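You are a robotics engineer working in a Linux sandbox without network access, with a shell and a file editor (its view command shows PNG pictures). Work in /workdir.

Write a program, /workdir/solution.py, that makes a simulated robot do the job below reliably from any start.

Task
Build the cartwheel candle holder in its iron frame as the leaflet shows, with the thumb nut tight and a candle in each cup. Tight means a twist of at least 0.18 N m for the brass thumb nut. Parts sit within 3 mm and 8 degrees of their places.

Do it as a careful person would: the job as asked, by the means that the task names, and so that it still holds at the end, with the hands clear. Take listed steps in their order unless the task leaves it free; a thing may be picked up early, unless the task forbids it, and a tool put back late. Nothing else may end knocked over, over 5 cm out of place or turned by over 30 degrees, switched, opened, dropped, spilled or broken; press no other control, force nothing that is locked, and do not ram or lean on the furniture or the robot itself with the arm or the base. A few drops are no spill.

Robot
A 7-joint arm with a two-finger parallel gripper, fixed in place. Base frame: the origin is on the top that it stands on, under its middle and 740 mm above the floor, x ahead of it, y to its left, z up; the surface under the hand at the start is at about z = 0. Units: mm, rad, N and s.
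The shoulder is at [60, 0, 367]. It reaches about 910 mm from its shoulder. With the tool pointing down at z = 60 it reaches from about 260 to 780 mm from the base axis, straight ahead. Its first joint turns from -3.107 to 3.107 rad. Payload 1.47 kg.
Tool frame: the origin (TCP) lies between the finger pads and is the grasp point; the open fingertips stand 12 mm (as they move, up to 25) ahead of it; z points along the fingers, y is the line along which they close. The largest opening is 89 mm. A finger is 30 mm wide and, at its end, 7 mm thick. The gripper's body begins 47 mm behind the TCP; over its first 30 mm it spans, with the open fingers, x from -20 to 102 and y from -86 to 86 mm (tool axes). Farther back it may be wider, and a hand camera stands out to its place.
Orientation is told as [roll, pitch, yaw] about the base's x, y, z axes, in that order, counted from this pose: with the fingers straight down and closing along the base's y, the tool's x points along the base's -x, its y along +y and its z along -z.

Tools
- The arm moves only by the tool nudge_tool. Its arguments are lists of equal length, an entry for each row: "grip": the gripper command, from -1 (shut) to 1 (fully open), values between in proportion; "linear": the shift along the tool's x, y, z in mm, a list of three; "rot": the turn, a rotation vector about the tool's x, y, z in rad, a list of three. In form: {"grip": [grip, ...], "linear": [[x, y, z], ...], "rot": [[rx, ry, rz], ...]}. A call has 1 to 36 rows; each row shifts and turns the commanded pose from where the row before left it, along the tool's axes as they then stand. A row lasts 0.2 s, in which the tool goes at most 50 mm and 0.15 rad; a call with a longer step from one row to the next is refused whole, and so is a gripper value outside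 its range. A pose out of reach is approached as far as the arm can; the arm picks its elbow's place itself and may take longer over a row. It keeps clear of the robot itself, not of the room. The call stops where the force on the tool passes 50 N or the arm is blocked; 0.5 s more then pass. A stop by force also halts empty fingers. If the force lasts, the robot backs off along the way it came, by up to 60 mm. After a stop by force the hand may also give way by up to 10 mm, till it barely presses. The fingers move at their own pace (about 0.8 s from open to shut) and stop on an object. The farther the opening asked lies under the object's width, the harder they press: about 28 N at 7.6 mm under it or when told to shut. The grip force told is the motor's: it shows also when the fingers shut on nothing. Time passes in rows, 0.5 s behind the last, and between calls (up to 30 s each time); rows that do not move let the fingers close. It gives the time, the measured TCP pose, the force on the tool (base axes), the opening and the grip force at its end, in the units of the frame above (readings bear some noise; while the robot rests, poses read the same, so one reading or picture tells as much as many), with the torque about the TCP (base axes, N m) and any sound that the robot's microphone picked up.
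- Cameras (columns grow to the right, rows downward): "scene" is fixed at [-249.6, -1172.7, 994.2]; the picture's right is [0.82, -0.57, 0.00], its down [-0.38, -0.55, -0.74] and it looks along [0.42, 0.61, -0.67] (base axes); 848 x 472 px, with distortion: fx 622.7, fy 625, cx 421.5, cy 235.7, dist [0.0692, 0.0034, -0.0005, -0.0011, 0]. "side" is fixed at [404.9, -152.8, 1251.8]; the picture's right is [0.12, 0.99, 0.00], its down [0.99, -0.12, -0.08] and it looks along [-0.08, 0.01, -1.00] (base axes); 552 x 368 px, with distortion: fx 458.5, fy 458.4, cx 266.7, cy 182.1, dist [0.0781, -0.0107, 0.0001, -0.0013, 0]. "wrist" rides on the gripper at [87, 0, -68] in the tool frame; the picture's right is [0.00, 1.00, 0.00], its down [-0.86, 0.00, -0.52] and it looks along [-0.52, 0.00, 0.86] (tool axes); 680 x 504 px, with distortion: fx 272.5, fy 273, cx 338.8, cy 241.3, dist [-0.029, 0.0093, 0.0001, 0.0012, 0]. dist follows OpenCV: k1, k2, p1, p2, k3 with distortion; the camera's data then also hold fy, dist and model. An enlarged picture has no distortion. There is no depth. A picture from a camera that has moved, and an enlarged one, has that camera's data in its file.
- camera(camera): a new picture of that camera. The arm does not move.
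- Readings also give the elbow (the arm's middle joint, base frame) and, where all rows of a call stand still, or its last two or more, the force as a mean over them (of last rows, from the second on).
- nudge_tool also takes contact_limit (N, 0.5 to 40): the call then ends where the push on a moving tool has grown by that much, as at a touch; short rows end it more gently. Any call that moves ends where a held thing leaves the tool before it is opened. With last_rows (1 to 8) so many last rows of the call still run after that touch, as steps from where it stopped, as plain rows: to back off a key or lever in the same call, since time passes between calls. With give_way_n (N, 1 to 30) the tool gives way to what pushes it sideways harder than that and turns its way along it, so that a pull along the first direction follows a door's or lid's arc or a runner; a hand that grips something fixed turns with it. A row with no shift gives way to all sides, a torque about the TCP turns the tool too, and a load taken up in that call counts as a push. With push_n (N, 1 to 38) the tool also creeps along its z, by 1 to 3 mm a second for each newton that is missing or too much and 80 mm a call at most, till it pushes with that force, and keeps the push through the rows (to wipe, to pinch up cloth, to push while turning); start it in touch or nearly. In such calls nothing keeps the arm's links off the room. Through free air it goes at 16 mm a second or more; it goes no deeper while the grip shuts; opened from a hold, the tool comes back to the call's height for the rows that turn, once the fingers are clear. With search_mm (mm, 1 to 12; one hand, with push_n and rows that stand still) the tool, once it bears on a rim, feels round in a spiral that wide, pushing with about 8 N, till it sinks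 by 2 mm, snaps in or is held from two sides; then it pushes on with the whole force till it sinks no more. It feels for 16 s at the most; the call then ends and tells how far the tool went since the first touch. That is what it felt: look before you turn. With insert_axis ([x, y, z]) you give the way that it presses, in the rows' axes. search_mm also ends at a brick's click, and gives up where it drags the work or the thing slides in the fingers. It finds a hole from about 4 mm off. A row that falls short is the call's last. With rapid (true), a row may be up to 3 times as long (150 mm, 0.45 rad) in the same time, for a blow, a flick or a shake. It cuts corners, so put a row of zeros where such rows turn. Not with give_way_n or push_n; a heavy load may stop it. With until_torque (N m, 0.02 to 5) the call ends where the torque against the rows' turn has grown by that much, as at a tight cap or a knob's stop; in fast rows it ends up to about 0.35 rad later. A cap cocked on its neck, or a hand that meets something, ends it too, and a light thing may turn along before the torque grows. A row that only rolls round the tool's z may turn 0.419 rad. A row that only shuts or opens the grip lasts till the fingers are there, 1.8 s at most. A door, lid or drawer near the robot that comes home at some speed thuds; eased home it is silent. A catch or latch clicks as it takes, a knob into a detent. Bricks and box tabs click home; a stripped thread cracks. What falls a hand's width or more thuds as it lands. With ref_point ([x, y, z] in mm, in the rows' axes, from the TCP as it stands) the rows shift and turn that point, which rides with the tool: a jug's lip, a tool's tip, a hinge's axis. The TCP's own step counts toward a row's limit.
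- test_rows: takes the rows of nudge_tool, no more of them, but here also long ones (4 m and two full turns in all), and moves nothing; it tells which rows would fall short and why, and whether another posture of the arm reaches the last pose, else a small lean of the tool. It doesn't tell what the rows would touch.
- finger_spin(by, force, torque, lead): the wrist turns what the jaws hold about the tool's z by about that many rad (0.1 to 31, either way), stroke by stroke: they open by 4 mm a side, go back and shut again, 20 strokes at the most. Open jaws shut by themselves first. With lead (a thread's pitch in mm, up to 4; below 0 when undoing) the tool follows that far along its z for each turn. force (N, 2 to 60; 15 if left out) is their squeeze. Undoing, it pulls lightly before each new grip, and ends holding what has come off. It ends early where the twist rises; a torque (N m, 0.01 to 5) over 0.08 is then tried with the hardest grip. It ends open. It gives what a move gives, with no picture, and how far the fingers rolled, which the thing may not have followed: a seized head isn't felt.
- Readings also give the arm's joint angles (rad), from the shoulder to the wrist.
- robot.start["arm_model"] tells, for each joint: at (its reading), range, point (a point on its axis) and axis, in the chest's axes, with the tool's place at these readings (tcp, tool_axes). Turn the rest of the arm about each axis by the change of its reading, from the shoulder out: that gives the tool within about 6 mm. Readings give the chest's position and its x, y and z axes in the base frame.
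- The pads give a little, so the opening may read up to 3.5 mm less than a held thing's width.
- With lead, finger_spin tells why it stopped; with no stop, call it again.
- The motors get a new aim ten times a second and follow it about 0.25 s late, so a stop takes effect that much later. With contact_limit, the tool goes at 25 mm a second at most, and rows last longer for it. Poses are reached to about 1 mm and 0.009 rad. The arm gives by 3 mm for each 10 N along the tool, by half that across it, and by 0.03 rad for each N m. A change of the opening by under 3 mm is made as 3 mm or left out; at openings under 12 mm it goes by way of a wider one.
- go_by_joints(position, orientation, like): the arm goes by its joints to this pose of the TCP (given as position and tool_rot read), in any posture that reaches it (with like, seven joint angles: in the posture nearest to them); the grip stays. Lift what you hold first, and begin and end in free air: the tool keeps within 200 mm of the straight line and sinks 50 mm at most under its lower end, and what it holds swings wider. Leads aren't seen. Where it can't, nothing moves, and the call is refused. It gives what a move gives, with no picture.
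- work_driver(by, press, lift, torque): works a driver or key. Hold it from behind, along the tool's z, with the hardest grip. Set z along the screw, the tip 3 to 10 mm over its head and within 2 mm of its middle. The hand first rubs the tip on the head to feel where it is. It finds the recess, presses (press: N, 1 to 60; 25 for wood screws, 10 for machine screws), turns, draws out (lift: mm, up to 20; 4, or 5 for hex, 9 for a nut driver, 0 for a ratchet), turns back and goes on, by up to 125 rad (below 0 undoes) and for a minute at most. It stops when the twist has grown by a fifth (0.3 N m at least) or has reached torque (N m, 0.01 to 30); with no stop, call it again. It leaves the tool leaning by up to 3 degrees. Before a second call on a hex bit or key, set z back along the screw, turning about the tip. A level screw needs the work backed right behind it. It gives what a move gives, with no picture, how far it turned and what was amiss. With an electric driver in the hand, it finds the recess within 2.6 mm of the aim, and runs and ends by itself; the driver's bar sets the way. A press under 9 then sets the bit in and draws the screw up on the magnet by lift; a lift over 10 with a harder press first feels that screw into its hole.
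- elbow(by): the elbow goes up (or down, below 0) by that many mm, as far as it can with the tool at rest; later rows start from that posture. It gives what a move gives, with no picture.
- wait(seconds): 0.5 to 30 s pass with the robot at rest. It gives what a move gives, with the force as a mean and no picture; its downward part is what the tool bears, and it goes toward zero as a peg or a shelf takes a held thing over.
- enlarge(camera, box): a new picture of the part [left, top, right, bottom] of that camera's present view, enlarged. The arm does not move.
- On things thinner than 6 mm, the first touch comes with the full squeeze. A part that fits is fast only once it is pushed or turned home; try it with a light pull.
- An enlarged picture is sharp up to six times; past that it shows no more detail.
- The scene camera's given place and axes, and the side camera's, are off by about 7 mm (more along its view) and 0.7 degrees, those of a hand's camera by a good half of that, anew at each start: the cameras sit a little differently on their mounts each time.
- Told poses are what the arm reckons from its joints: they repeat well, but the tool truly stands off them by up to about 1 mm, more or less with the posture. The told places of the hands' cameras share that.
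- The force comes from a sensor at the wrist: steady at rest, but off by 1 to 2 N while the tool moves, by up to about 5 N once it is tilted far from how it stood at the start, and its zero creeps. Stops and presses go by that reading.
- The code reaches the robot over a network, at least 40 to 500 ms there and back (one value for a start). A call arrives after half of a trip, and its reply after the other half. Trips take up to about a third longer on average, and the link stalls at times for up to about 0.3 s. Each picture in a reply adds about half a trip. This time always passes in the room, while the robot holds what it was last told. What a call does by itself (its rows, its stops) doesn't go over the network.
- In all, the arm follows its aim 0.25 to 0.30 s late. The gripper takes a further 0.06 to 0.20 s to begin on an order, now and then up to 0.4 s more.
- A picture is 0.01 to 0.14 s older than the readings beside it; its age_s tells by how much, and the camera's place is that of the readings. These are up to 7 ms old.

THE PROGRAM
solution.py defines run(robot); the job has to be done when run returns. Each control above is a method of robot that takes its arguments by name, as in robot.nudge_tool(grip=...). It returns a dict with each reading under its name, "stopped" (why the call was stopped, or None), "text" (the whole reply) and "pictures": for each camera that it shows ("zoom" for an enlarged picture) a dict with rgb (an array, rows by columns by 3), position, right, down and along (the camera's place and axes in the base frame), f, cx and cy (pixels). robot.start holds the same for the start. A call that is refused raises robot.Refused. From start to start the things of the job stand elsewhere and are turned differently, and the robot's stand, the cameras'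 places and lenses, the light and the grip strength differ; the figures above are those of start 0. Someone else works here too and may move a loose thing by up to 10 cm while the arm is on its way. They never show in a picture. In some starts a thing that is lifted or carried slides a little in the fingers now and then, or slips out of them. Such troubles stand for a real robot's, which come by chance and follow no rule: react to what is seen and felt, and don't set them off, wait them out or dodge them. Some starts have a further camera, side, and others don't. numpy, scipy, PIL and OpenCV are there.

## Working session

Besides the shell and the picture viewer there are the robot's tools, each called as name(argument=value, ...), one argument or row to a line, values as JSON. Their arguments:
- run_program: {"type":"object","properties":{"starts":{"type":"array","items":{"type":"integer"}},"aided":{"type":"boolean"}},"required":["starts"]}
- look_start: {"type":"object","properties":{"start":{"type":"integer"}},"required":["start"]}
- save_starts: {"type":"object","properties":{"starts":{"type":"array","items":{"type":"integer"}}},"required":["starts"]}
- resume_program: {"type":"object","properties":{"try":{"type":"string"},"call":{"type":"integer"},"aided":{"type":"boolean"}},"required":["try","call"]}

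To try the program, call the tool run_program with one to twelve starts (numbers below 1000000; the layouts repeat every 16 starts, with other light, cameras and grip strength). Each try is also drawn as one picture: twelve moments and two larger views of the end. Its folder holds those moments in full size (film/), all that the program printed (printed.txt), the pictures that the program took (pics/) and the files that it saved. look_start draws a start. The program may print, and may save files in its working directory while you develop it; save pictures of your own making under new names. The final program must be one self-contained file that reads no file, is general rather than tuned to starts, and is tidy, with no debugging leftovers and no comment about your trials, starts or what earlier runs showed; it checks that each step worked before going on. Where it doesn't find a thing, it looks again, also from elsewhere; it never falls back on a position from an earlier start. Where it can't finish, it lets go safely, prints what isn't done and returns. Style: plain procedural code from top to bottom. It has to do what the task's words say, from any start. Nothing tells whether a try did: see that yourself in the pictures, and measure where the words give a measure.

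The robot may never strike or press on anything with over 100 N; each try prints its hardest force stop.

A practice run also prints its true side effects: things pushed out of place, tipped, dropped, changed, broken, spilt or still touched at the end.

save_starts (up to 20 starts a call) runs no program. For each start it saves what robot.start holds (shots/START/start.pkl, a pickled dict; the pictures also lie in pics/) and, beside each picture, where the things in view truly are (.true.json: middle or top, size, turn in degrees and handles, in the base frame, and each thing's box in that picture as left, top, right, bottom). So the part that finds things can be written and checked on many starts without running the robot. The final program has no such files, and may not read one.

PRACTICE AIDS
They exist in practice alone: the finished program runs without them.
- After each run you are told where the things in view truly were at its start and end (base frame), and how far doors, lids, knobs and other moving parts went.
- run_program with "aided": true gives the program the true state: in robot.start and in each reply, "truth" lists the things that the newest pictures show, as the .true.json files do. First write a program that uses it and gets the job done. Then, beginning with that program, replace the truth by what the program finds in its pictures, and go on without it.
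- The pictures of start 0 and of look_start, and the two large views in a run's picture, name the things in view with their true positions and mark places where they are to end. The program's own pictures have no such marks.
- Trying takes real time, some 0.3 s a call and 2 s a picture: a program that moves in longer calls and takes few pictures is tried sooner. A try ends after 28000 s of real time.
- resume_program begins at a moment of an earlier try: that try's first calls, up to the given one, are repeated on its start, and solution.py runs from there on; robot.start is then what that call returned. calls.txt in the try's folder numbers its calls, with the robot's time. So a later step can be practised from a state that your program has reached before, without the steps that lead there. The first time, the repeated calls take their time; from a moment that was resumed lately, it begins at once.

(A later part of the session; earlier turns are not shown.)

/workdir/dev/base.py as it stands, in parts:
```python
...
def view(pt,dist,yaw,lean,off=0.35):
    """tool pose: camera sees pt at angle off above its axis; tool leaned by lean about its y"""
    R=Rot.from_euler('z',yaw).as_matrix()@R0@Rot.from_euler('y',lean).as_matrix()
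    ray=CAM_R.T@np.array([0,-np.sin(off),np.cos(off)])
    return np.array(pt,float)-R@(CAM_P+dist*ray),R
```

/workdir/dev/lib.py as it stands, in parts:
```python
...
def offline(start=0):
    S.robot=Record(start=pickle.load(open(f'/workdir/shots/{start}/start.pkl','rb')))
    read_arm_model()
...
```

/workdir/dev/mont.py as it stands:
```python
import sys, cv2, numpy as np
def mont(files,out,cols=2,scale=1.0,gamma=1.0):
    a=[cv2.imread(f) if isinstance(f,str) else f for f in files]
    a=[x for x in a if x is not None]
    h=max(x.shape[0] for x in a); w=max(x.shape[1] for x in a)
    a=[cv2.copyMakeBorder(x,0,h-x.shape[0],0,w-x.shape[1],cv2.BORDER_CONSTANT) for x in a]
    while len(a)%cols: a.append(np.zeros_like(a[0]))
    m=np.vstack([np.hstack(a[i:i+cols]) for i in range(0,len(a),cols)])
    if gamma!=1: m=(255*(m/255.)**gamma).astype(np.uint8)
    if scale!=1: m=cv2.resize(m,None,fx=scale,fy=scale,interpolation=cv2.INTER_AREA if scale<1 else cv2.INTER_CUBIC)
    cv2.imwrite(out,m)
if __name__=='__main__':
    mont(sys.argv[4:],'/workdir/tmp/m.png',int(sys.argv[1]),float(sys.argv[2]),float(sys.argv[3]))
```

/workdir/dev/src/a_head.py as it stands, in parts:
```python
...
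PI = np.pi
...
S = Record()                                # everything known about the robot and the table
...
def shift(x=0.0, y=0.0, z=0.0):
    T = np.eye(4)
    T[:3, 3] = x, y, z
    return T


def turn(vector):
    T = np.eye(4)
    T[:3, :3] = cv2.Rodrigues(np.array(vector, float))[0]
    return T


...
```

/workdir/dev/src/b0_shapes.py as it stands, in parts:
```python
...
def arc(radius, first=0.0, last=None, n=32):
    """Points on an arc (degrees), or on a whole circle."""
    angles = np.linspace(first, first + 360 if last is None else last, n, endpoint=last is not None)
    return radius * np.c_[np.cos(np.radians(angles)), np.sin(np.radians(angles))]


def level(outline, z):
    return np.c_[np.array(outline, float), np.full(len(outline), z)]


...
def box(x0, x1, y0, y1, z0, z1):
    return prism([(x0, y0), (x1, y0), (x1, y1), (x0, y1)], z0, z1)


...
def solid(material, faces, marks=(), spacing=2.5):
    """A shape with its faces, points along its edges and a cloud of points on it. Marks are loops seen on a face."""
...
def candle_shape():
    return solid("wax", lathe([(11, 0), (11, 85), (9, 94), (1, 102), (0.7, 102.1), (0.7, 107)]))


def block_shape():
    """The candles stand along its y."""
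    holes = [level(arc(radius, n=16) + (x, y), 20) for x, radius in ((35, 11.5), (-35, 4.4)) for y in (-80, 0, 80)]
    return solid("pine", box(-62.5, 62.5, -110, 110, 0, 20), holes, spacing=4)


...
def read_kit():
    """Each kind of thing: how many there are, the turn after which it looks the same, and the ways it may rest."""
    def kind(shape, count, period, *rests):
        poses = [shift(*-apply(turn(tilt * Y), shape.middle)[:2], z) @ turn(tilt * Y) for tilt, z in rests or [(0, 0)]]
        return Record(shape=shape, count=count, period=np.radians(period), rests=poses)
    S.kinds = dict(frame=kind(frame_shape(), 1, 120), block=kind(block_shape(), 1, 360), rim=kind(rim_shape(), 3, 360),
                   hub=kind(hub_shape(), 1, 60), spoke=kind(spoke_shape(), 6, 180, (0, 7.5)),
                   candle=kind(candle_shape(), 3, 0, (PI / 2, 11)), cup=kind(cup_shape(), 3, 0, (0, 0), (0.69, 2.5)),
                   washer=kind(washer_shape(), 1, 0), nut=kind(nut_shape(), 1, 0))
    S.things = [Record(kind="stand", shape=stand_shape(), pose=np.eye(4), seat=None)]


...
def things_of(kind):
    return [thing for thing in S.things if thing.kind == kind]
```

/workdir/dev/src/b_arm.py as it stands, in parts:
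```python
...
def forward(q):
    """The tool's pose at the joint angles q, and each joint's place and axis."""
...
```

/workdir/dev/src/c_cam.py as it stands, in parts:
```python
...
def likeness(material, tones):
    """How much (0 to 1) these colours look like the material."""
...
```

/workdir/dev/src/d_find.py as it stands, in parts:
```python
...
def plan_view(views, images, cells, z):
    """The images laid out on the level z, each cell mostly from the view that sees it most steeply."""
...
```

```bash
cd /workdir && cat dev/src/d_find.py dev/lib.py dev/exp_survey.py tmp/t3.py
```

```text
# ---------------------------------------------------------------- finding things

def covered(view, things):
    """The pixels of the view that show the hand or one of the things."""
    mask = np.zeros(view.rgb.shape[:2], np.uint8)
    for thing in [Record(shape=hand_shape(round(view.gap)), pose=view.tool), *things]:
        pixels, depth = project(view, apply(thing.pose, thing.shape.tails))
        if in_picture(view, pixels, -300).any():
            mask |= silhouette(thing.shape, pixels, mask.shape, np.minimum.reduceat(depth, thing.shape.starts) > 5)
    return mask


def plan_view(views, images, cells, z):
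    """The images laid out on the level z, each cell mostly from the view that sees it most steeply."""
    points = np.dstack([cells, np.full(cells.shape[:2], z)]).astype(np.float32)
    total, weights = 0, 1e-12
    for view, image in zip(views, images):
        pixels = project(view, points)[0]
        steep = unit((view.tool @ S.mount)[:3, 3] - points)[..., 2]
        values = sample(image, pixels)
        weight = in_picture(view, pixels, 0) * np.isfinite(values) * steep ** 16
        total, weights = total + weight * np.nan_to_num(values), weights + weight
    return (total / weights).astype(np.float32)


def grid(middle, half, cell):
    steps = np.arange(-half, half + 1, cell)
    return np.stack(np.meshgrid(middle[0] + steps, middle[1] + steps), -1)


def find_leaflet(views):
    """The leaflet is where dark drawings and blank paper lie at the right places and heights."""
    rows = {48: ([-100, 100], [-175, -25, 25, 175]), 125: ([-150, -50, 50, 150], [-230, 230]), 170: ([], [-150, -50, 50, 150]),
            225: ([-150, -50, 50, 150], []), 288: ([-170, -110, -50, 50, 110, 170], [])}
    cells, inks = grid(S.shoulder, 900, 6), []
    for view in views:
        red = cv2.resize(view.tones[..., 0], None, fx=0.5, fy=0.5, interpolation=cv2.INTER_AREA)
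        ink = np.minimum(cv2.morphologyEx(red, cv2.MORPH_BLACKHAT, np.ones((17, 17))), 0.2)
        inks.append(cv2.resize(cv2.GaussianBlur(ink, (0, 0), 5), view.rgb.shape[1::-1]))
    layers = {up: plan_view(views, inks, cells, apply(SHEET, up * Y)[2]) for up in rows}
    guesses = []
    for yaw in np.arange(-PI, PI, 0.04):
        score = 0
        for up, (dark, blank) in rows.items():
            for side in dark + blank:
                offset = np.rint(apply(turn(yaw * Z) @ SHEET, np.array([side, up, 0]))[1::-1] / -6).astype(int)
                score = score + np.roll(np.minimum(layers[up], 0.08), offset, (0, 1)) * (1 if side in dark else -1)
        guesses.append((score.max(), yaw, np.unravel_index(score.argmax(), score.shape)))
    _, yaw, cell = max(guesses)
    leaflet = Record(kind="leaflet", shape=leaflet_shape(), pose=flat(*cells[cell], 0, yaw), seat=None)
    fit(leaflet, views, [8, 8, 0, 0, 0, 0.04])
    leaflet.score = fit(leaflet, views, [2, 2, 0, 0, 0, 0.01])
    return leaflet


def yaws_for(kind, rest, step):
    """The turns to try for a thing that rests this way."""
    period = kind.period if rest[2, 2] > 0.99 else 2 * PI
    return np.linspace(0, period, max(1, int(period * kind.shape.radius / step)), endpoint=False)


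def candidates(name, views, middle, half, cell=3.0):
    """Poses, the best first, at which the kind's outline is filled with its colour and has little of it around."""
    kind, cells = S.kinds[name], grid(middle, half, cell)
    images = [np.where(covered(view, [t for t in S.things if t.kind != "block"]), np.nan,
                       likeness(kind.shape.material, view.tones)).astype(np.float32) for view in views]
    colour = plan_view(views, images, cells, min(15, kind.shape.middle[2] + kind.rests[0][2, 3]))
    size = int(kind.shape.radius / cell) + 7
    best, poses, which = np.zeros_like(colour), [], np.zeros(colour.shape, int)
    for rest in kind.rests:
        for yaw in yaws_for(kind, rest, 9):
            poses.append(turn(yaw * Z) @ rest)
            inside = silhouette(kind.shape, apply(poses[-1], kind.shape.tails)[:, :2] / cell + size, (2 * size + 1,) * 2)
            around = cv2.dilate(inside, np.ones((9, 9))) - cv2.dilate(inside, np.ones((3, 3)))
            score = cv2.filter2D(colour, -1, (inside / inside.sum() - around / around.sum()).astype(np.float32))
            which[score > best], best = len(poses) - 1, np.maximum(best, score)
    peaks = np.argwhere((best == cv2.dilate(best, np.ones((9, 9)))) & (best > 0.3))
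    peaks = sorted(map(tuple, peaks), key=lambda peak: -best[peak])
    return [shift(*cells[peak]) @ poses[which[peak]] for peak in peaks[:kind.count + 5]]


def best_views(thing, views, count=3):
    """The views that show most of the thing."""
    points = apply(thing.pose, thing.shape.cloud[::1 + len(thing.shape.cloud) // 60])
    others = [other for other in S.things if other is not thing and other.kind != "block"]
    seen = [in_sight(view, points, others).mean() * np.clip(unit((view.tool @ S.mount)[:3, 3] - points[0])[2], 0.6, 1)
            for view in views]
    return [views[i] for i in np.argsort(seen)[::-1][:count] if seen[i] > max(0.2, 0.6 * max(seen))]


def colour_match(thing, views):
    """The share of the thing's visible surface that has its colour."""
    points, values = apply(thing.pose, thing.shape.cloud[::1 + len(thing.shape.cloud) // 400]), []
    for view in views:
        seen = points[in_sight(view, points, [other for other in S.things if other is not thing] + [thing])]
        if len(seen):
            values += list(likeness(thing.shape.material, sample(view.tones, project(view, seen)[0][None]))[0])
    return np.mean(values) if len(values) > 10 else 0.0


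def settle(name, pose, views):
    """The thing of this kind that fits the views best near the pose, in any of the ways that it may rest."""
    kind, thing = S.kinds[name], make_thing(name, pose)
    views, poses = best_views(thing, views), [pose]
    if name == "block":
        poses.append(pose @ turn(PI * Z))
    if name == "hub":
        poses += [pose @ turn(angle * Z) for angle in (-PI / 9, PI / 9)]
    if name == "cup":
        poses = [flat(*centre_of(thing)[:2], 0, yaw) @ rest for rest in kind.rests for yaw in yaws_for(kind, rest, 20)]
        poses += [seat for seat in block_seats("cup") if norm(seat[:2, 3] - centre_of(thing)[:2]) < 25]
    tries = [make_thing(name, pose) for pose in poses]
    for thing in tries:
        spin = 0 if thing.pose[2, 2] > 0.99 and not kind.period else min(0.2, 5 / kind.shape.radius)
        thing.score = fit(thing, views, [4, 4, 0, 0, 0, spin]) * np.sqrt(colour_match(thing, views))
    return max(tries, key=lambda thing: thing.score)


def block_seats(name):
    """Where the block holds candles and cups."""
    x, z = dict(candle=(35, 5), cup=(-35, 11)).get(name, (0, 0))
    return [block.pose @ shift(x, y, z) for block in things_of("block") for y in (-80, 0, 80) if z]


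def find(name, views, middle, half):
    """Adds the things of this kind that the views show and that are not known yet."""
    wanted = S.kinds[name].count
    if len(things_of(name)) >= wanted:
        return
    tries = [settle(name, seat, views) for seat in block_seats(name) if name == "candle"]
    tries += [settle(name, pose, views) for pose in candidates(name, views, middle, half)]
    for thing in sorted(tries, key=lambda thing: -thing.score):
        taken = any(norm(centre_of(thing) - centre_of(other)) < 20 for other in S.things if other.kind != "block")
        S.log.append((name, centre_of(thing), thing.score, taken))
        if thing.score > 0.3 and not taken and len(things_of(name)) < wanted:
            S.things.append(thing)


import glob,pickle,sys,json
for _f in sorted(glob.glob('/workdir/dev/src/*.py')): exec(compile(open(_f).read(),_f,'exec'))
np.set_printoptions(precision=2,suppress=True,linewidth=160)
def offline(start=0):
    S.robot=Record(start=pickle.load(open(f'/workdir/shots/{start}/start.pkl','rb')))
    read_arm_model()
M0=np.eye(4); _a=np.arcsin(.5184); M0[:3,:3]=np.array([[0,1,0],[-np.cos(_a),0,-np.sin(_a)],[-np.sin(_a),0,np.cos(_a)]]).T; M0[:3,3]=86.5,0,-67
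def load_survey(s,told=False):
    f=glob.glob(f'/workdir/runs/00[89]_start{s}/views.pkl')[0]
    V=pickle.load(open(f,'rb'))
    S.mount=inverse(V[10]['tool'])@V[10]['told']
    return [make_view(v['rgb'],v['f'],v['centre'],v['told']@inverse(S.mount) if told else v['tool'],v['gap']) for v in V]
def load_json(f,gap=88.8):
    d=json.load(open(f+'.json')); im=np.ascontiguousarray(cv2.imread(f+'.png')[:,:,::-1])
    T=shift(*d['position']); T[:3,:3]=Rotation.from_matrix(np.array([d['right'],d['down'],d['along']]).T).as_matrix()
    return make_view(im,d['f'],(d['cx'],d['cy']),T@inverse(M0),gap)
def overlay(view,things,k=1.5,gamma=0.7,others=None,crop=None):
    im=(255*(view.rgb[:,:,::-1]/255.)**gamma).astype(np.uint8); im=cv2.resize(im,None,fx=k,fy=k,interpolation=cv2.INTER_CUBIC)
    allp=[]
    for t in things:
        P,_,_,_=visible_edges(t,view,[o for o in (things if others is None else others) if o is not t])
        px=(project(view,P)[0]+.5)*k-.5; allp.append(px)
        for u in px: cv2.circle(im,(int(round(u[0]*16)),int(round(u[1]*16))),14,(0,255,0),-1,cv2.LINE_AA,4)
    if crop:
        a=np.vstack(allp); lo=np.maximum(a.min(0)-crop,0).astype(int); hi=(a.max(0)+crop).astype(int); im=im[lo[1]:hi[1],lo[0]:hi[0]]
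    return im
sys.path.insert(0,'/workdir/dev')
from mont import mont
def truth(s):
    out=[]
    for c in ('side','scene'):
        try: out+= [t for t in json.load(open(f'/workdir/shots/{s%16}/pics/000_{c}.true.json'))['things'] if not any(t['centre']==o['centre'] for o in out)]
        except FileNotFoundError: pass
    return out
SURVEYS=[13,17,18,19,20,22,23,24,25,26,28,30,31]
def truth_things(s,shapes):
    out=[]
    for t in truth(s):
        n=t['name']; c=t['centre']; y=np.radians(t['yaw'])
        k=[k for k in ('frame','rim','hub','spoke','cup','beeswax') if k in n][0]; k={'beeswax':'candle'}.get(k,k)
        T=flat(c[0],c[1],t['foot_top_z'][0],y)
        if k=='rim': T=T@shift(-100.5)
        if k=='spoke': T=T@shift(z=7.5)
        out.append(Record(kind=k,shape=shapes.get(k),pose=T,tilt=t['tilt']))
    return out
S.white=np.array([.6,.6,.6],np.float32)
def calibrated(s):
    V=load_survey(s,1); S.mount,F=pickle.load(open('/workdir/dev/cals.pkl','rb'))[s]
    return V,F
def rectify(v,T,x0,x1,y0,y1,res=1.):
    g=np.stack(np.meshgrid(np.arange(x0,x1,res),np.arange(y1,y0,-res)),-1); P=apply(T,np.dstack([g,0*g[...,0]]))
    px,d=project(v,P); return sample(v.rgb,px),in_picture(v,px)&(d>0)
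def gridded(im,x0,x1,y0,y1,res,step=50):
    im=np.ascontiguousarray(im[:,:,::-1])
    for x in np.arange(np.ceil(x0/step)*step,x1,step):
        u=int((x-x0)/res); im[:,u]=im[:,u]*.6+np.array([0,100,0]); cv2.putText(im,'%d'%x,(u+2,12),0,.4,(0,255,255))
    for y in np.arange(np.ceil(y0/step)*step+step*(y0%step==0),y1,step):
        u=int((y1-y)/res); im[u]=im[u]*.6+np.array([0,100,0]); cv2.putText(im,'%d'%y,(2,u-2),0,.4,(0,255,255))
    return im
def run(robot):
    S.robot=robot; note(robot.start); S.aim=S.tool; S.opening=88.8
    read_arm_model(); read_camera_model()
    tr=robot.start['truth']
    tr=tr if isinstance(tr,list) else tr.get('things',tr)
    fr=[t for t in tr if 'frame' in t['name']][0]['centre']
    move(shift(z=430-S.tool[2,3])@S.tool)
    log=[]
    def shot(T,box):
        q=posture(T); t0=S.t if hasattr(S,'t') else 0
        r=set_posture(T,q)
        v=photograph(box); log.append(dict(vars(v)))
        if len(log) in (3,12): r=robot.wait(seconds=0.5); print(S.tool[:3,3],r['position'],r['tool_rot'])
    for az in np.radians(np.arange(-100,111,30)):
        p=np.array([60+490*np.cos(az),490*np.sin(az),0])
        shot(pose_to_see(p,590,az+PI/2),[150,0,530,283])
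    az=np.arctan2(fr[1],fr[0]-60)
    shot(pose_to_see([fr[0],fr[1],0],480,az+2.4),[150,0,530,283])
    for a in (2.2,0.8,-0.8,-2.2):
        shot(pose_to_see([fr[0],fr[1],20],340,az+a,0.2),[150,0,530,283])
    print(list(robot.enlarge(camera='wrist',box=[0,0,680,504])))
    import pickle
    pickle.dump(log,open('views.pkl','wb'))
    if DEAD:
        T=flat(fr[0]+60,fr[1],150,az+PI)@DOWN
        set_posture(T,posture(T))
        np.set_printoptions(precision=2,suppress=True,linewidth=160)
        def show(n):
            print(n,(S.tool-T)[:3,3],(S.tool-S.aim)[:3,3],1000*rotvec(S.tool@inverse(S.aim)),1000*(S.joints-q0))
        q0=S.joints
        show('start')
        for D,n in ((shift(0.4),'x'),(shift(0,0.4),'y'),(turn(.003*Z),'yaw')):
            for k in (1,1,1,1,1,-1,-1,-1,-1,-1):
                A=S.aim; B=(D if k>0 else inverse(D)); 
                P=shift(*A[:3,3])@B@shift(*-A[:3,3])@A
                move(P); show(n)
        for k in range(4):
            move(shift(z=-8)@S.aim); show('down')
        for k in range(2):
            move(shift(z=16)@S.aim); show('up')
        robot.wait(seconds=2); note(robot.wait(seconds=1)); show('wait')
DEAD=False
exec(open('/workdir/dev/lib.py').read())
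import time
offline(0)
for s in map(int,sys.argv[1:]):
    V,F=calibrated(s); V=V[:8]; read_kit(); S.log=[]; t=time.time()
    L=find_leaflet(V); S.things.append(L); print('START',s,'leaflet',L.pose[:2,3],round(heading(L.pose),2),round(L.score,2),round(time.time()-t,1))
    tr=truth_things(s,{k:v.shape for k,v in S.kinds.items()})
    for k in S.kinds:
        t=time.time(); S.log=[]; find(k,V,S.shoulder,880)
        errs=[]
        for g in tr:
            if g.kind==k:
                d=[norm(centre_of(g)[:2]-centre_of(x)[:2]) for x in things_of(k)]; 
                errs.append(round(min(d),1) if d else 'MISS')
                if k=='cup' and d: errs.append((g.tilt,int(np.degrees(np.arccos(things_of(k)[np.argmin(d)].pose[2,2].clip(-1,1))))))
        print('  ',k,' '.join('%.2f%s'%(l[2],'t'*l[3]) for l in S.log),'|',*errs,'|',round(time.time()-t,1),'s')
    pickle.dump([(t.kind,t.pose) for t in S.things],open(f'tmp/things{s}.pkl','wb'))
    mont([overlay(v,S.things[1:],k=1,others=S.things) for v in V[:8]],f'tmp/s{s}.png',3,.8)
```

View /workdir/start0/pics/000_scene.png

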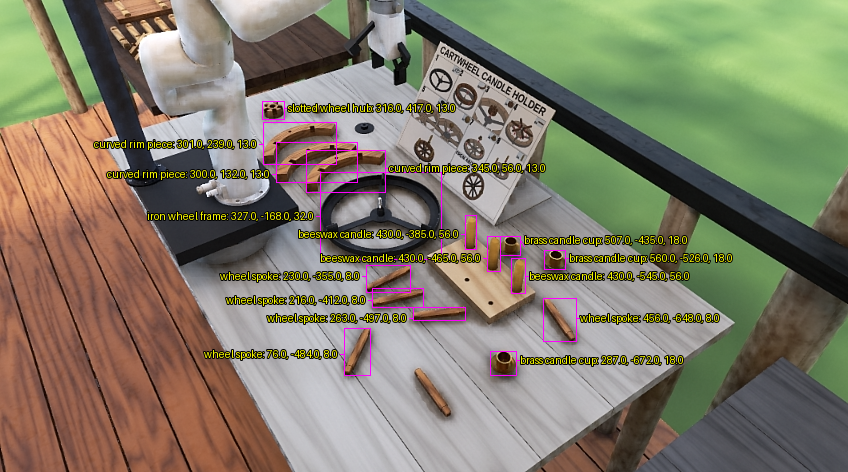

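View /workdir/tmp/s13.png

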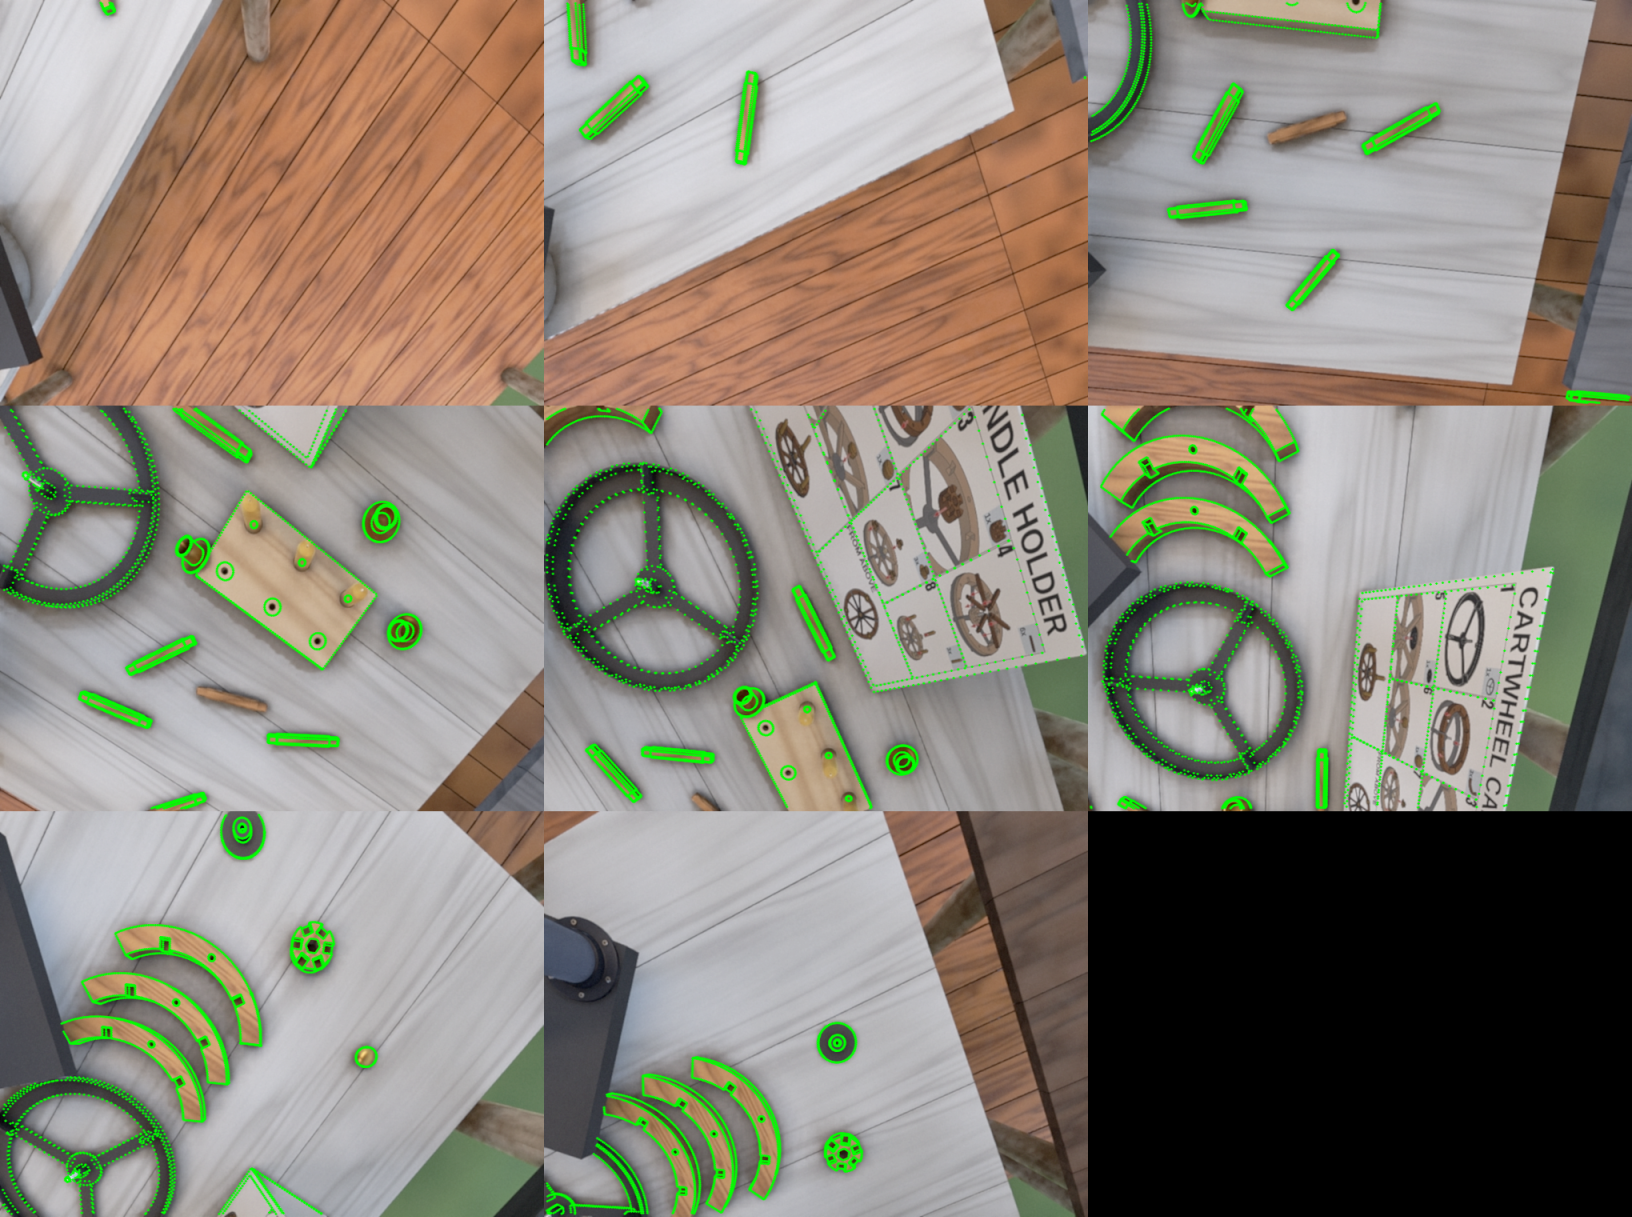

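View /workdir/tmp/leaf.png

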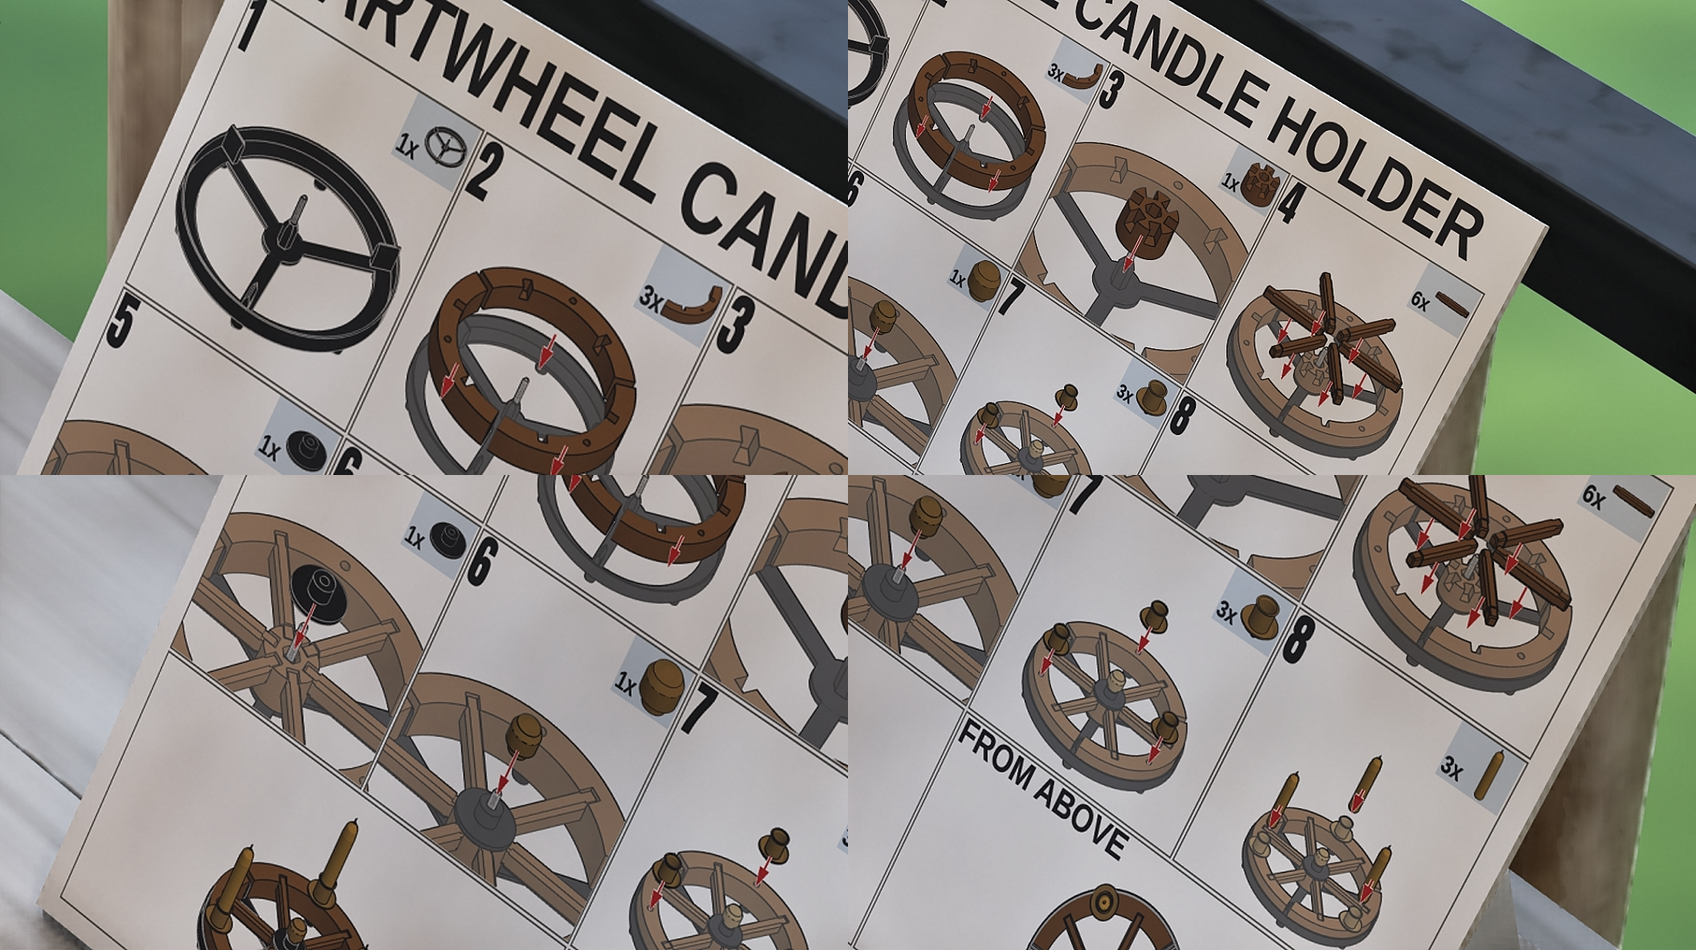

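```bash
cd /workdir && python3 - <<'E'
import re
p='dev/src/b0_shapes.py'; s=open(p).read()
s=s.replace('''    """The candles stand along its y."""
    holes = [level(arc(radius, n=16) + (x, y), 20) for x, radius in ((35, 11.5), (-35, 4.4)) for y in (-80, 0, 80)]
    return solid("pine", box(-62.5, 62.5, -110, 110, 0, 20), holes, spacing=4)
''','''    """Its two rows of holes run along y."""
    return solid("pine", box(-62.5, 62.5, -110, 110, 0, 20), spacing=4)
''')
s=s.replace("block=kind(block_shape(), 1, 360)","block=kind(block_shape(), 1, 180)")
s=s.replace("candle=kind(candle_shape(), 3, 0, (PI / 2, 11))","candle=kind(candle_shape(), 3, 0, (0, 0), (PI / 2, 11))")
open(p,'w').write(s)
p='dev/src/d_find.py'; s=open(p).read()
s=s.replace('''    if name == "block":
        poses.append(pose @ turn(PI * Z))
''','')
s=s.replace('''    x, z = dict(candle=(35, 5), cup=(-35, 11)).get(name, (0, 0))
    return [block.pose @ shift(x, y, z) for block in things_of("block") for y in (-80, 0, 80) if z]
''','''    z = dict(candle=5, cup=11).get(name)
    return [block.pose @ shift(x, y, z) for block in things_of("block") for x in (-35, 35) for y in (-80, 0, 80) if z]
''')
s=s.replace('''    colour = plan_view(views, images, cells, min(15, kind.shape.middle[2] + kind.rests[0][2, 3]))
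''','''    grounds = [np.maximum(covered(view, S.things), likeness("table", view.tones)).astype(np.float32) for view in views]
    z = min(15, kind.shape.middle[2] + kind.rests[0][2, 3])
    colour = plan_view(views, images, cells, z)
    clutter = np.maximum(colour, 0.7 - plan_view(views, grounds, cells, z))
''')
s=s.replace('''            score = cv2.filter2D(colour, -1, (inside / inside.sum() - around / around.sum()).astype(np.float32))
''','''            score = cv2.filter2D(colour, -1, inside / inside.sum()) - cv2.filter2D(clutter, -1, around / around.sum())
''')
s=s.replace('''def covered(''','''def read_white(views):
    """The table's colour: the commonest bright grey."""
    colours = np.vstack([view.tones[::8, ::8].reshape(-1, 3) for view in views]) ** 2
    S.white = np.median(colours[(colours.min(1) > 0.35) & (colours.min(1) > 0.8 * colours.max(1))], 0)


def covered(''')
open(p,'w').write(s)
p='tmp/t3.py'; s=open(p).read()
s=s.replace("read_kit(); S.log=[];","read_kit(); read_white(V); print(S.white); S.log=[];")
open(p,'w').write(s)
E
export OMP_NUM_THREADS=1 OPENBLAS_NUM_THREADS=1
(python3 tmp/t3.py 13 17 18 19 20 22 23 > tmp/a.txt 2>&1 &  python3 tmp/t3.py 24 25 26 28 30 31 > tmp/b.txt 2>&1; wait); cat tmp/a.txt tmp/b.txt
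```

```text
[0.61 0.6  0.61]
START 13 leaflet [475.44 270.06] 0.8 0.72 1.6
   frame 0.58 | 0.8 | 4.1 s
   block 0.67 0.24 0.07 | | 3.3 s
   rim 0.62 0.60 0.58 0.19 0.14 0.12 0.12 | 3.2 3.2 3.2 | 5.3 s
   hub 0.58 0.22 0.21 0.15 | 2.2 | 1.9 s
   spoke 0.65 0.56 0.52 0.40 0.36 0.33 0.30 0.30 0.29 0.29 0.26 | 0.6 1.0 1.7 1.0 122.7 | 2.0 s
   candle 0.70 0.61t 0.58 0.51t 0.47 0.47t 0.28 0.04 0.03 0.02 | 1.6 1.2 1.9 | 3.0 s
   cup 0.69 0.56 0.45 0.20 0.19 0.18 0.18 0.18 | 1.1 (0, 0) 1.7 (39, 39) 3.4 (0, 39) | 6.9 s
   washer 0.89 0.20 0.18 0.17 0.16 0.05 | | 1.3 s
   nut 0.51 | | 0.9 s
[0.55 0.55 0.56]
START 17 leaflet [ 471.04 -170.12] -0.08 0.74 1.0
   frame 0.57 | 1.3 | 2.8 s
   block 0.46 0.33 0.17 | | 2.7 s
   rim 0.72 0.70 0.64 0.48 0.17 0.14 0.13 0.12 | 1.9 2.7 2.9 | 5.1 s
   hub 0.64 0.30 0.28 0.26 0.20 0.16 | 2.1 | 2.0 s
   spoke 0.64 0.62 0.60 0.56 0.52 0.49 0.34 0.30 0.28 0.27 0.26 | 1.6 1.3 2.3 2.3 2.4 | 1.9 s
   candle 0.70 0.63t 0.52 0.48t 0.47 0.44t 0.44 0.03 0.03 0.01 | 1.1 0.3 1.0 | 2.4 s
   cup 0.66 0.55 0.51 0.19 0.19 0.19 0.17 0.17 | 2.6 (0, 0) 1.5 (0, 0) 3.6 (0, 39) | 12.2 s
   washer 0.92 0.17 0.16 0.10 | | 1.1 s
   nut 0.60 | | 0.9 s
[0.56 0.58 0.61]
START 18 leaflet [ 475.33 -156.47] 0.0 0.71 1.1
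   frame 0.67 | 1.3 | 3.1 s
   block 0.48 0.12 0.11 | | 2.9 s
   rim 0.74 0.72 0.63 0.37 0.16 | 1.7 1.6 1.5 | 4.7 s
   hub 0.62 0.32 0.29 0.24 0.23 0.20 | 1.4 | 2.0 s
   spoke 0.75 0.63 0.63 0.58 0.57 0.48 0.35 0.30 0.29 0.27 0.21 | 0.6 1.0 1.7 1.5 1.0 | 2.6 s
   candle 0.71 0.68 0.60 0.58t 0.54t 0.53t 0.26 0.13 0.07 0.03 0.02 0.01 | 1.7 1.6 2.2 | 3.0 s
   cup 0.79 0.68 0.66 0.20 0.19 0.19 0.19 0.17 | 1.4 (0, 0) 1.4 (0, 0) 2.5 (39, 39) | 12.1 s
   washer 0.94 0.17 0.16 0.06 | | 1.8 s
   nut 0.59 | | 1.4 s
[0.64 0.65 0.67]
START 19 leaflet [ 535.16 -152.85] -0.02 0.72 1.5
   frame 0.63 | 1.0 | 3.8 s
   block 0.50 0.09 | | 3.8 s
   rim 0.72 0.69 0.66 0.53 0.35 0.16 0.16 | 0.3 0.3 0.3 | 7.3 s
   hub 0.57 0.26 0.24 0.22 0.19 0.18 | 0.7 | 2.3 s
   spoke 0.66 0.64 0.61 0.52 0.46 0.40 0.34 0.23 0.22 0.22 0.21 | 2.3 1.2 2.0 1.6 1.7 | 2.1 s
   candle 0.70 0.61 0.61t 0.59 0.58t 0.39t 0.24 0.11 0.02 0.02 0.01 | 3.3 2.0 2.1 | 3.2 s
   cup 0.65 0.63 0.55 0.18 0.18 0.18 0.18 0.18 | 1.8 (0, 0) 6.4 (40, 0) 2.1 (0, 39) | 15.4 s
   washer 0.93 0.28 0.19 0.18 0.14 0.11 | | 2.5 s
   nut 0.55 | | 1.6 s
[0.61 0.59 0.59]
START 20 leaflet [ 525.24 -200.49] 0.06 0.67 1.8
   frame 0.59 | 0.8 | 4.8 s
   block 0.57 0.25 0.21 0.08 | | 4.2 s
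   rim 0.71 0.67 0.64 0.27 0.11 | 1.9 2.0 2.4 | 7.3 s
   hub 0.56 0.31 0.29 0.27 0.25 0.16 | 1.3 | 3.2 s
   spoke 0.52 0.50 0.49 0.48 0.43 0.42 0.30 0.30 0.30 0.27 0.27 | 1.6 1.5 0.7 1.2 1.1 | 3.1 s
   candle 0.60 0.53 0.46 0.45t 0.43t 0.43t 0.26 0.04 0.02 0.01 0.01 | 1.0 0.9 1.9 | 3.8 s
   cup 0.55 0.52 0.51 0.19 0.19 0.19 0.19 0.18 | 1.6 (0, 0) 1.4 (0, 0) 1.0 (0, 0) | 14.9 s
   washer 0.90 0.20 0.18 0.16 0.14 0.09 | | 2.2 s
   nut 0.60 | | 1.3 s
[0.67 0.66 0.67]
START 22 leaflet [415.98 319.55] 0.75 0.6 1.6
   frame 0.52 | 1.1 | 4.2 s
   block 0.36 0.18 0.18 | | 3.6 s
   rim 0.58 0.57 0.51 0.21 0.13 0.12 0.11 | 2.6 2.6 2.5 | 7.0 s
   hub 0.55 0.38 0.26 0.24 0.21 0.11 | 2.8 | 2.2 s
   spoke 0.61 0.50 0.49 0.48 0.47 0.37 0.34 0.33 0.32 0.29 0.29 | 0.8 1.2 0.7 1.8 0.9 | 2.7 s
   candle 0.70 0.62 0.61t 0.57t 0.56 0.47t 0.45 0.05 0.03 0.01 | 1.5 2.7 3.5 | 3.5 s
   cup 0.73 0.63 0.60 0.22 0.19 0.19 0.17 0.17 | 2.8 (0, 0) 2.0 (0, 0) 1.6 (0, 0) | 8.6 s
   washer 0.63 0.16 0.13 0.05 | | 1.4 s
   nut 0.47 | | 1.2 s
[0.6  0.59 0.6 ]
START 23 leaflet [ 504.23 -170.51] 0.03 0.65 1.0
   frame 0.58 | 2.1 | 3.3 s
   block 0.55 0.39 0.13 0.13 0.13 0.13 | | 2.8 s
   rim 0.71 0.66 0.64 0.46 0.11 0.11 | 1.3 0.5 2.1 | 5.0 s
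   hub 0.54 0.28 0.25 0.21 0.20 0.17 | 2.0 | 1.9 s
   spoke 0.54 0.50 0.46 0.45 0.43 0.40 0.30 0.28 0.27 0.27 0.27 | 2.9 2.1 2.0 3.3 2.5 | 1.8 s
   candle 0.67 0.61 0.60t 0.54 0.52t 0.44t 0.17 0.04 0.03 0.02 | 2.0 2.1 2.3 | 3.2 s
   cup 0.64 0.60 0.49 0.19 0.18 0.18 0.18 0.16 | 2.3 (39, 39) 2.0 (0, 0) 3.2 (0, 0) | 14.2 s
   washer 0.82 0.19 0.19 0.15 0.12 0.05 | | 1.2 s
   nut 0.52 | | 0.9 s
[0.61 0.61 0.62]
START 24 leaflet [341.86 341.9 ] 0.72 0.78 1.8
   frame 0.67 | 2.4 | 3.3 s
   block 0.61 0.10 | | 2.9 s
   rim 0.68 0.64 0.63 0.14 0.14 0.12 0.12 | 1.9 1.9 1.3 | 5.5 s
   hub 0.65 0.26 0.25 0.14 | 1.4 | 2.1 s
   spoke 0.75 0.63 0.56 0.54 0.51 0.46 0.39 0.33 0.31 0.30 0.30 | 4.5 4.2 5.0 4.2 4.7 | 2.2 s
   candle 0.66 0.61 0.57 0.57t 0.57 0.54t 0.49 0.12 0.03 0.01 | 2.9 80.0 3.9 | 3.1 s
   cup 0.83 0.68 0.58 0.30 | 4.1 (0, 0) 3.3 (0, 0) 3.5 (0, 0) | 7.4 s
   washer 0.94 0.17 | | 1.4 s
   nut 0.00 | | 0.9 s
[0.64 0.63 0.65]
START 25 leaflet [ 524.76 -186.67] -0.03 0.67 1.4
   frame 0.59 | 0.7 | 4.1 s
   block 0.46 0.16 0.14 0.09 | | 2.8 s
   rim 0.70 0.62 0.42 0.40 0.13 0.11 0.10 0.08 | 32.5 0.4 0.2 | 4.9 s
   hub 0.57 0.26 0.25 0.24 0.20 0.08 | 1.8 | 1.9 s
   spoke 0.59 0.59 0.53 0.49 0.48 0.47 0.34 0.33 0.31 0.30 0.29 | 0.3 1.5 0.9 1.3 1.0 | 2.1 s
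   candle 0.64 0.56 0.50t 0.49t 0.46 0.46t 0.25 0.14 0.07 0.03 0.02 0.01 | 0.5 0.6 0.9 | 3.4 s
   cup 0.76 0.67 0.58 0.17 0.17 0.17 0.17 0.17 | 2.4 (0, 39) 0.1 (0, 0) 1.6 (0, 0) | 8.2 s
   washer 0.91 0.25 0.22 0.20 0.10 0.09 | | 1.2 s
   nut 0.51 | | 0.9 s
[0.63 0.63 0.65]
START 26 leaflet [375.78 325.63] 0.79 0.61 1.0
   frame 0.51 | 0.8 | 3.0 s
   block 0.33 0.18 0.13 | | 2.6 s
   rim 0.62 0.61 0.60 0.26 0.09 | 2.1 2.1 1.9 | 4.6 s
   hub 0.51 0.28 0.23 0.20 0.18 | 1.1 | 1.4 s
   spoke 0.55 0.54 0.48 0.43 0.42 0.40 0.32 0.30 0.30 0.30 0.29 | 0.4 1.1 0.9 180.0 0.7 | 1.9 s
   candle 0.58 0.57 0.53 0.53t 0.43t 0.26 0.23t 0.03 0.00 0.00 | 0.8 1.0 1.1 | 2.9 s
   cup 0.71 0.51 0.49 0.21 0.20 0.20 0.19 0.19 | 0.9 (0, 0) 3.5 (0, 39) 0.3 (0, 0) | 8.8 s
   washer 0.88 0.13 | | 1.8 s
   nut 0.47 | | 1.4 s
[0.64 0.64 0.65]
START 28 leaflet [ 524.99 -236.25] -0.0 0.73 2.0
   frame 0.61 | 0.5 | 5.0 s
   block 0.53 0.38 | | 3.8 s
   rim 0.71 0.69 0.62 0.41 0.12 0.11 0.09 | 1.3 2.9 0.4 | 6.8 s
   hub 0.53 0.26 0.26 0.22 0.19 0.10 | 0.9 | 3.0 s
   spoke 0.61 0.61 0.60 0.60 0.59 0.56 0.36 0.35 0.33 0.32 0.29 | 0.8 0.1 1.5 0.7 1.4 | 2.9 s
   candle 0.67 0.57 0.56t 0.54 0.53t 0.49t 0.35 0.09 0.02 0.02 | 1.2 0.9 1.1 | 3.4 s
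   cup 0.86 0.61 0.42 0.20 0.17 0.17 0.17 0.16 | 1.0 (0, 0) 0.8 (0, 0) 0.8 (39, 39) | 16.8 s
   washer 0.86 0.23 0.17 | | 1.8 s
   nut 0.54 | | 1.6 s
[0.63 0.63 0.64]
START 30 leaflet [ 507.03 -313.43] 0.15 0.64 1.8
   frame 0.58 | 0.7 | 4.7 s
   block 0.54 0.27 | | 4.2 s
   rim 0.70 0.68 0.58 0.41 0.15 0.14 0.12 0.08 | 1.9 2.2 1.0 | 8.2 s
   hub 0.60 0.30 0.25 0.22 0.15 0.08 | 0.0 | 2.8 s
   spoke 0.57 0.57 0.54 0.51 0.47 0.38 0.31 0.30 0.26 0.26 0.25 | 0.5 0.8 0.4 0.9 1.2 | 3.0 s
   candle 0.62 0.61 0.57t 0.52 0.48t 0.46t 0.23 0.03 0.02 0.01 | 0.7 0.8 1.8 | 3.9 s
   cup 0.68 0.61 0.52 0.20 0.19 0.18 0.18 0.18 | 0.5 (0, 0) 1.6 (39, 39) 1.4 (0, 0) | 15.9 s
   washer 0.88 0.17 0.10 0.10 | | 1.8 s
   nut 0.41 | | 1.0 s
[0.64 0.63 0.63]
START 31 leaflet [ 476.27 -217.65] -0.05 0.59 1.2
   frame 0.62 | 1.8 | 3.2 s
   block 0.46 0.33 0.29 0.21 0.08 | | 4.2 s
   rim 0.69 0.67 0.64 0.44 0.30 0.17 0.17 0.14 | 2.3 2.4 2.7 | 5.9 s
   hub 0.65 0.31 0.28 0.27 0.20 | 2.1 | 2.3 s
   spoke 0.63 0.58 0.56 0.54 0.47 0.42 0.39 0.28 0.27 0.27 0.25 | 1.8 2.5 1.7 3.0 3.5 | 2.6 s
   candle 0.62 0.58t 0.58 0.55 0.54t 0.52t 0.08 0.04 0.03 0.01 | 2.7 4.3 5.1 | 3.3 s
   cup 0.58 0.58 0.57 0.17 0.17 0.16 0.16 0.16 | 3.1 (0, 0) 4.1 (0, 0) 2.8 (0, 0) | 15.4 s
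   washer 0.82 0.21 0.18 0.13 | | 1.3 s
   nut 0.41 | | 0.9 s
```

```bash
cd /workdir && python3 - <<'E'
exec(open('/workdir/dev/lib.py').read())
offline(0)
q=np.array([0,0.1,0,1.7,0,1.3,0])
T,p,a=forward(q); print(T); print(p); print(a); print(S.arm.limits.T)
print(list(S.robot.start))
E
```

```text
[[  1.    -0.     0.04 578.75]
 [ -0.    -1.    -0.     0.  ]
 [  0.04   0.    -1.   407.57]
 [  0.     0.     0.     1.  ]]
[[ 59.9   -0.1  367.1 ]
 [ 59.9   -0.1  367.1 ]
 [ 89.15  -0.14 658.64]
 [141.39  -0.08 653.44]
 [492.5   -0.15 651.05]
 [492.5   -0.15 651.05]
 [572.53  -0.09 557.24]]
[[ 0.    0.    1.  ]
 [ 0.    1.    0.  ]
 [ 0.1   0.    1.  ]
 [ 0.    1.   -0.  ]
 [ 0.97 -0.   -0.23]
 [ 0.    1.   -0.  ]
 [ 0.04 -0.   -1.  ]]
[[-2.95 -1.92 -2.95  0.05 -2.95 -1.56 -2.95]
 [ 2.95  1.96  2.95  3.06  2.95  3.01  2.95]]
['stopped', 'text', 'time_s', 'position', 'tool_rot', 'ft_force', 'moment', 'finger_gap', 'gripper_force', 'joint angles', 'elbow', 'chest position', 'chest axes', 'pictures', 'arm_model']
```

```bash
cd /workdir && ls runs/004_start0/pics runs/005_start0/pics | grep png | tr '\n' ' '; cat dev/mont.py; python3 dev/mont.py 6 0.4 0.7 runs/005_start0/pics/*zoom*.png runs/004_start0/pics/*zoom*.png
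```

```text
000_scene.png 000_side.png 000_wrist.png 005_zoom.png 006_zoom.png 011_zoom.png 012_zoom.png 016_zoom.png 017_zoom.png 022_zoom.png 023_zoom.png 028_zoom.png 034_zoom.png 040_zoom.png 000_scene.png 000_side.png 000_wrist.png 004_zoom.png 008_zoom.png 013_zoom.png 019_zoom.png 023_zoom.png 029_zoom.png 034_zoom.png 039_zoom.png 044_zoom.png 045_zoom.png 046_zoom.png 047_zoom.png 052_zoom.png 053_zoom.png 058_zoom.png 063_zoom.png 068_zoom.png 073_zoom.png 078_zoom.png 083_zoom.png 088_zoom.png 094_zoom.png 098_zoom.png 099_zoom.png import sys, cv2, numpy as np
def mont(files,out,cols=2,scale=1.0,gamma=1.0):
    a=[cv2.imread(f) if isinstance(f,str) else f for f in files]
    a=[x for x in a if x is not None]
    h=max(x.shape[0] for x in a); w=max(x.shape[1] for x in a)
    a=[cv2.copyMakeBorder(x,0,h-x.shape[0],0,w-x.shape[1],cv2.BORDER_CONSTANT) for x in a]
    while len(a)%cols: a.append(np.zeros_like(a[0]))
    m=np.vstack([np.hstack(a[i:i+cols]) for i in range(0,len(a),cols)])
    if gamma!=1: m=(255*(m/255.)**gamma).astype(np.uint8)
    if scale!=1: m=cv2.resize(m,None,fx=scale,fy=scale,interpolation=cv2.INTER_AREA if scale<1 else cv2.INTER_CUBIC)
    cv2.imwrite(out,m)
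if __name__=='__main__':
    mont(sys.argv[4:],'/workdir/tmp/m.png',int(sys.argv[1]),float(sys.argv[2]),float(sys.argv[3]))
```

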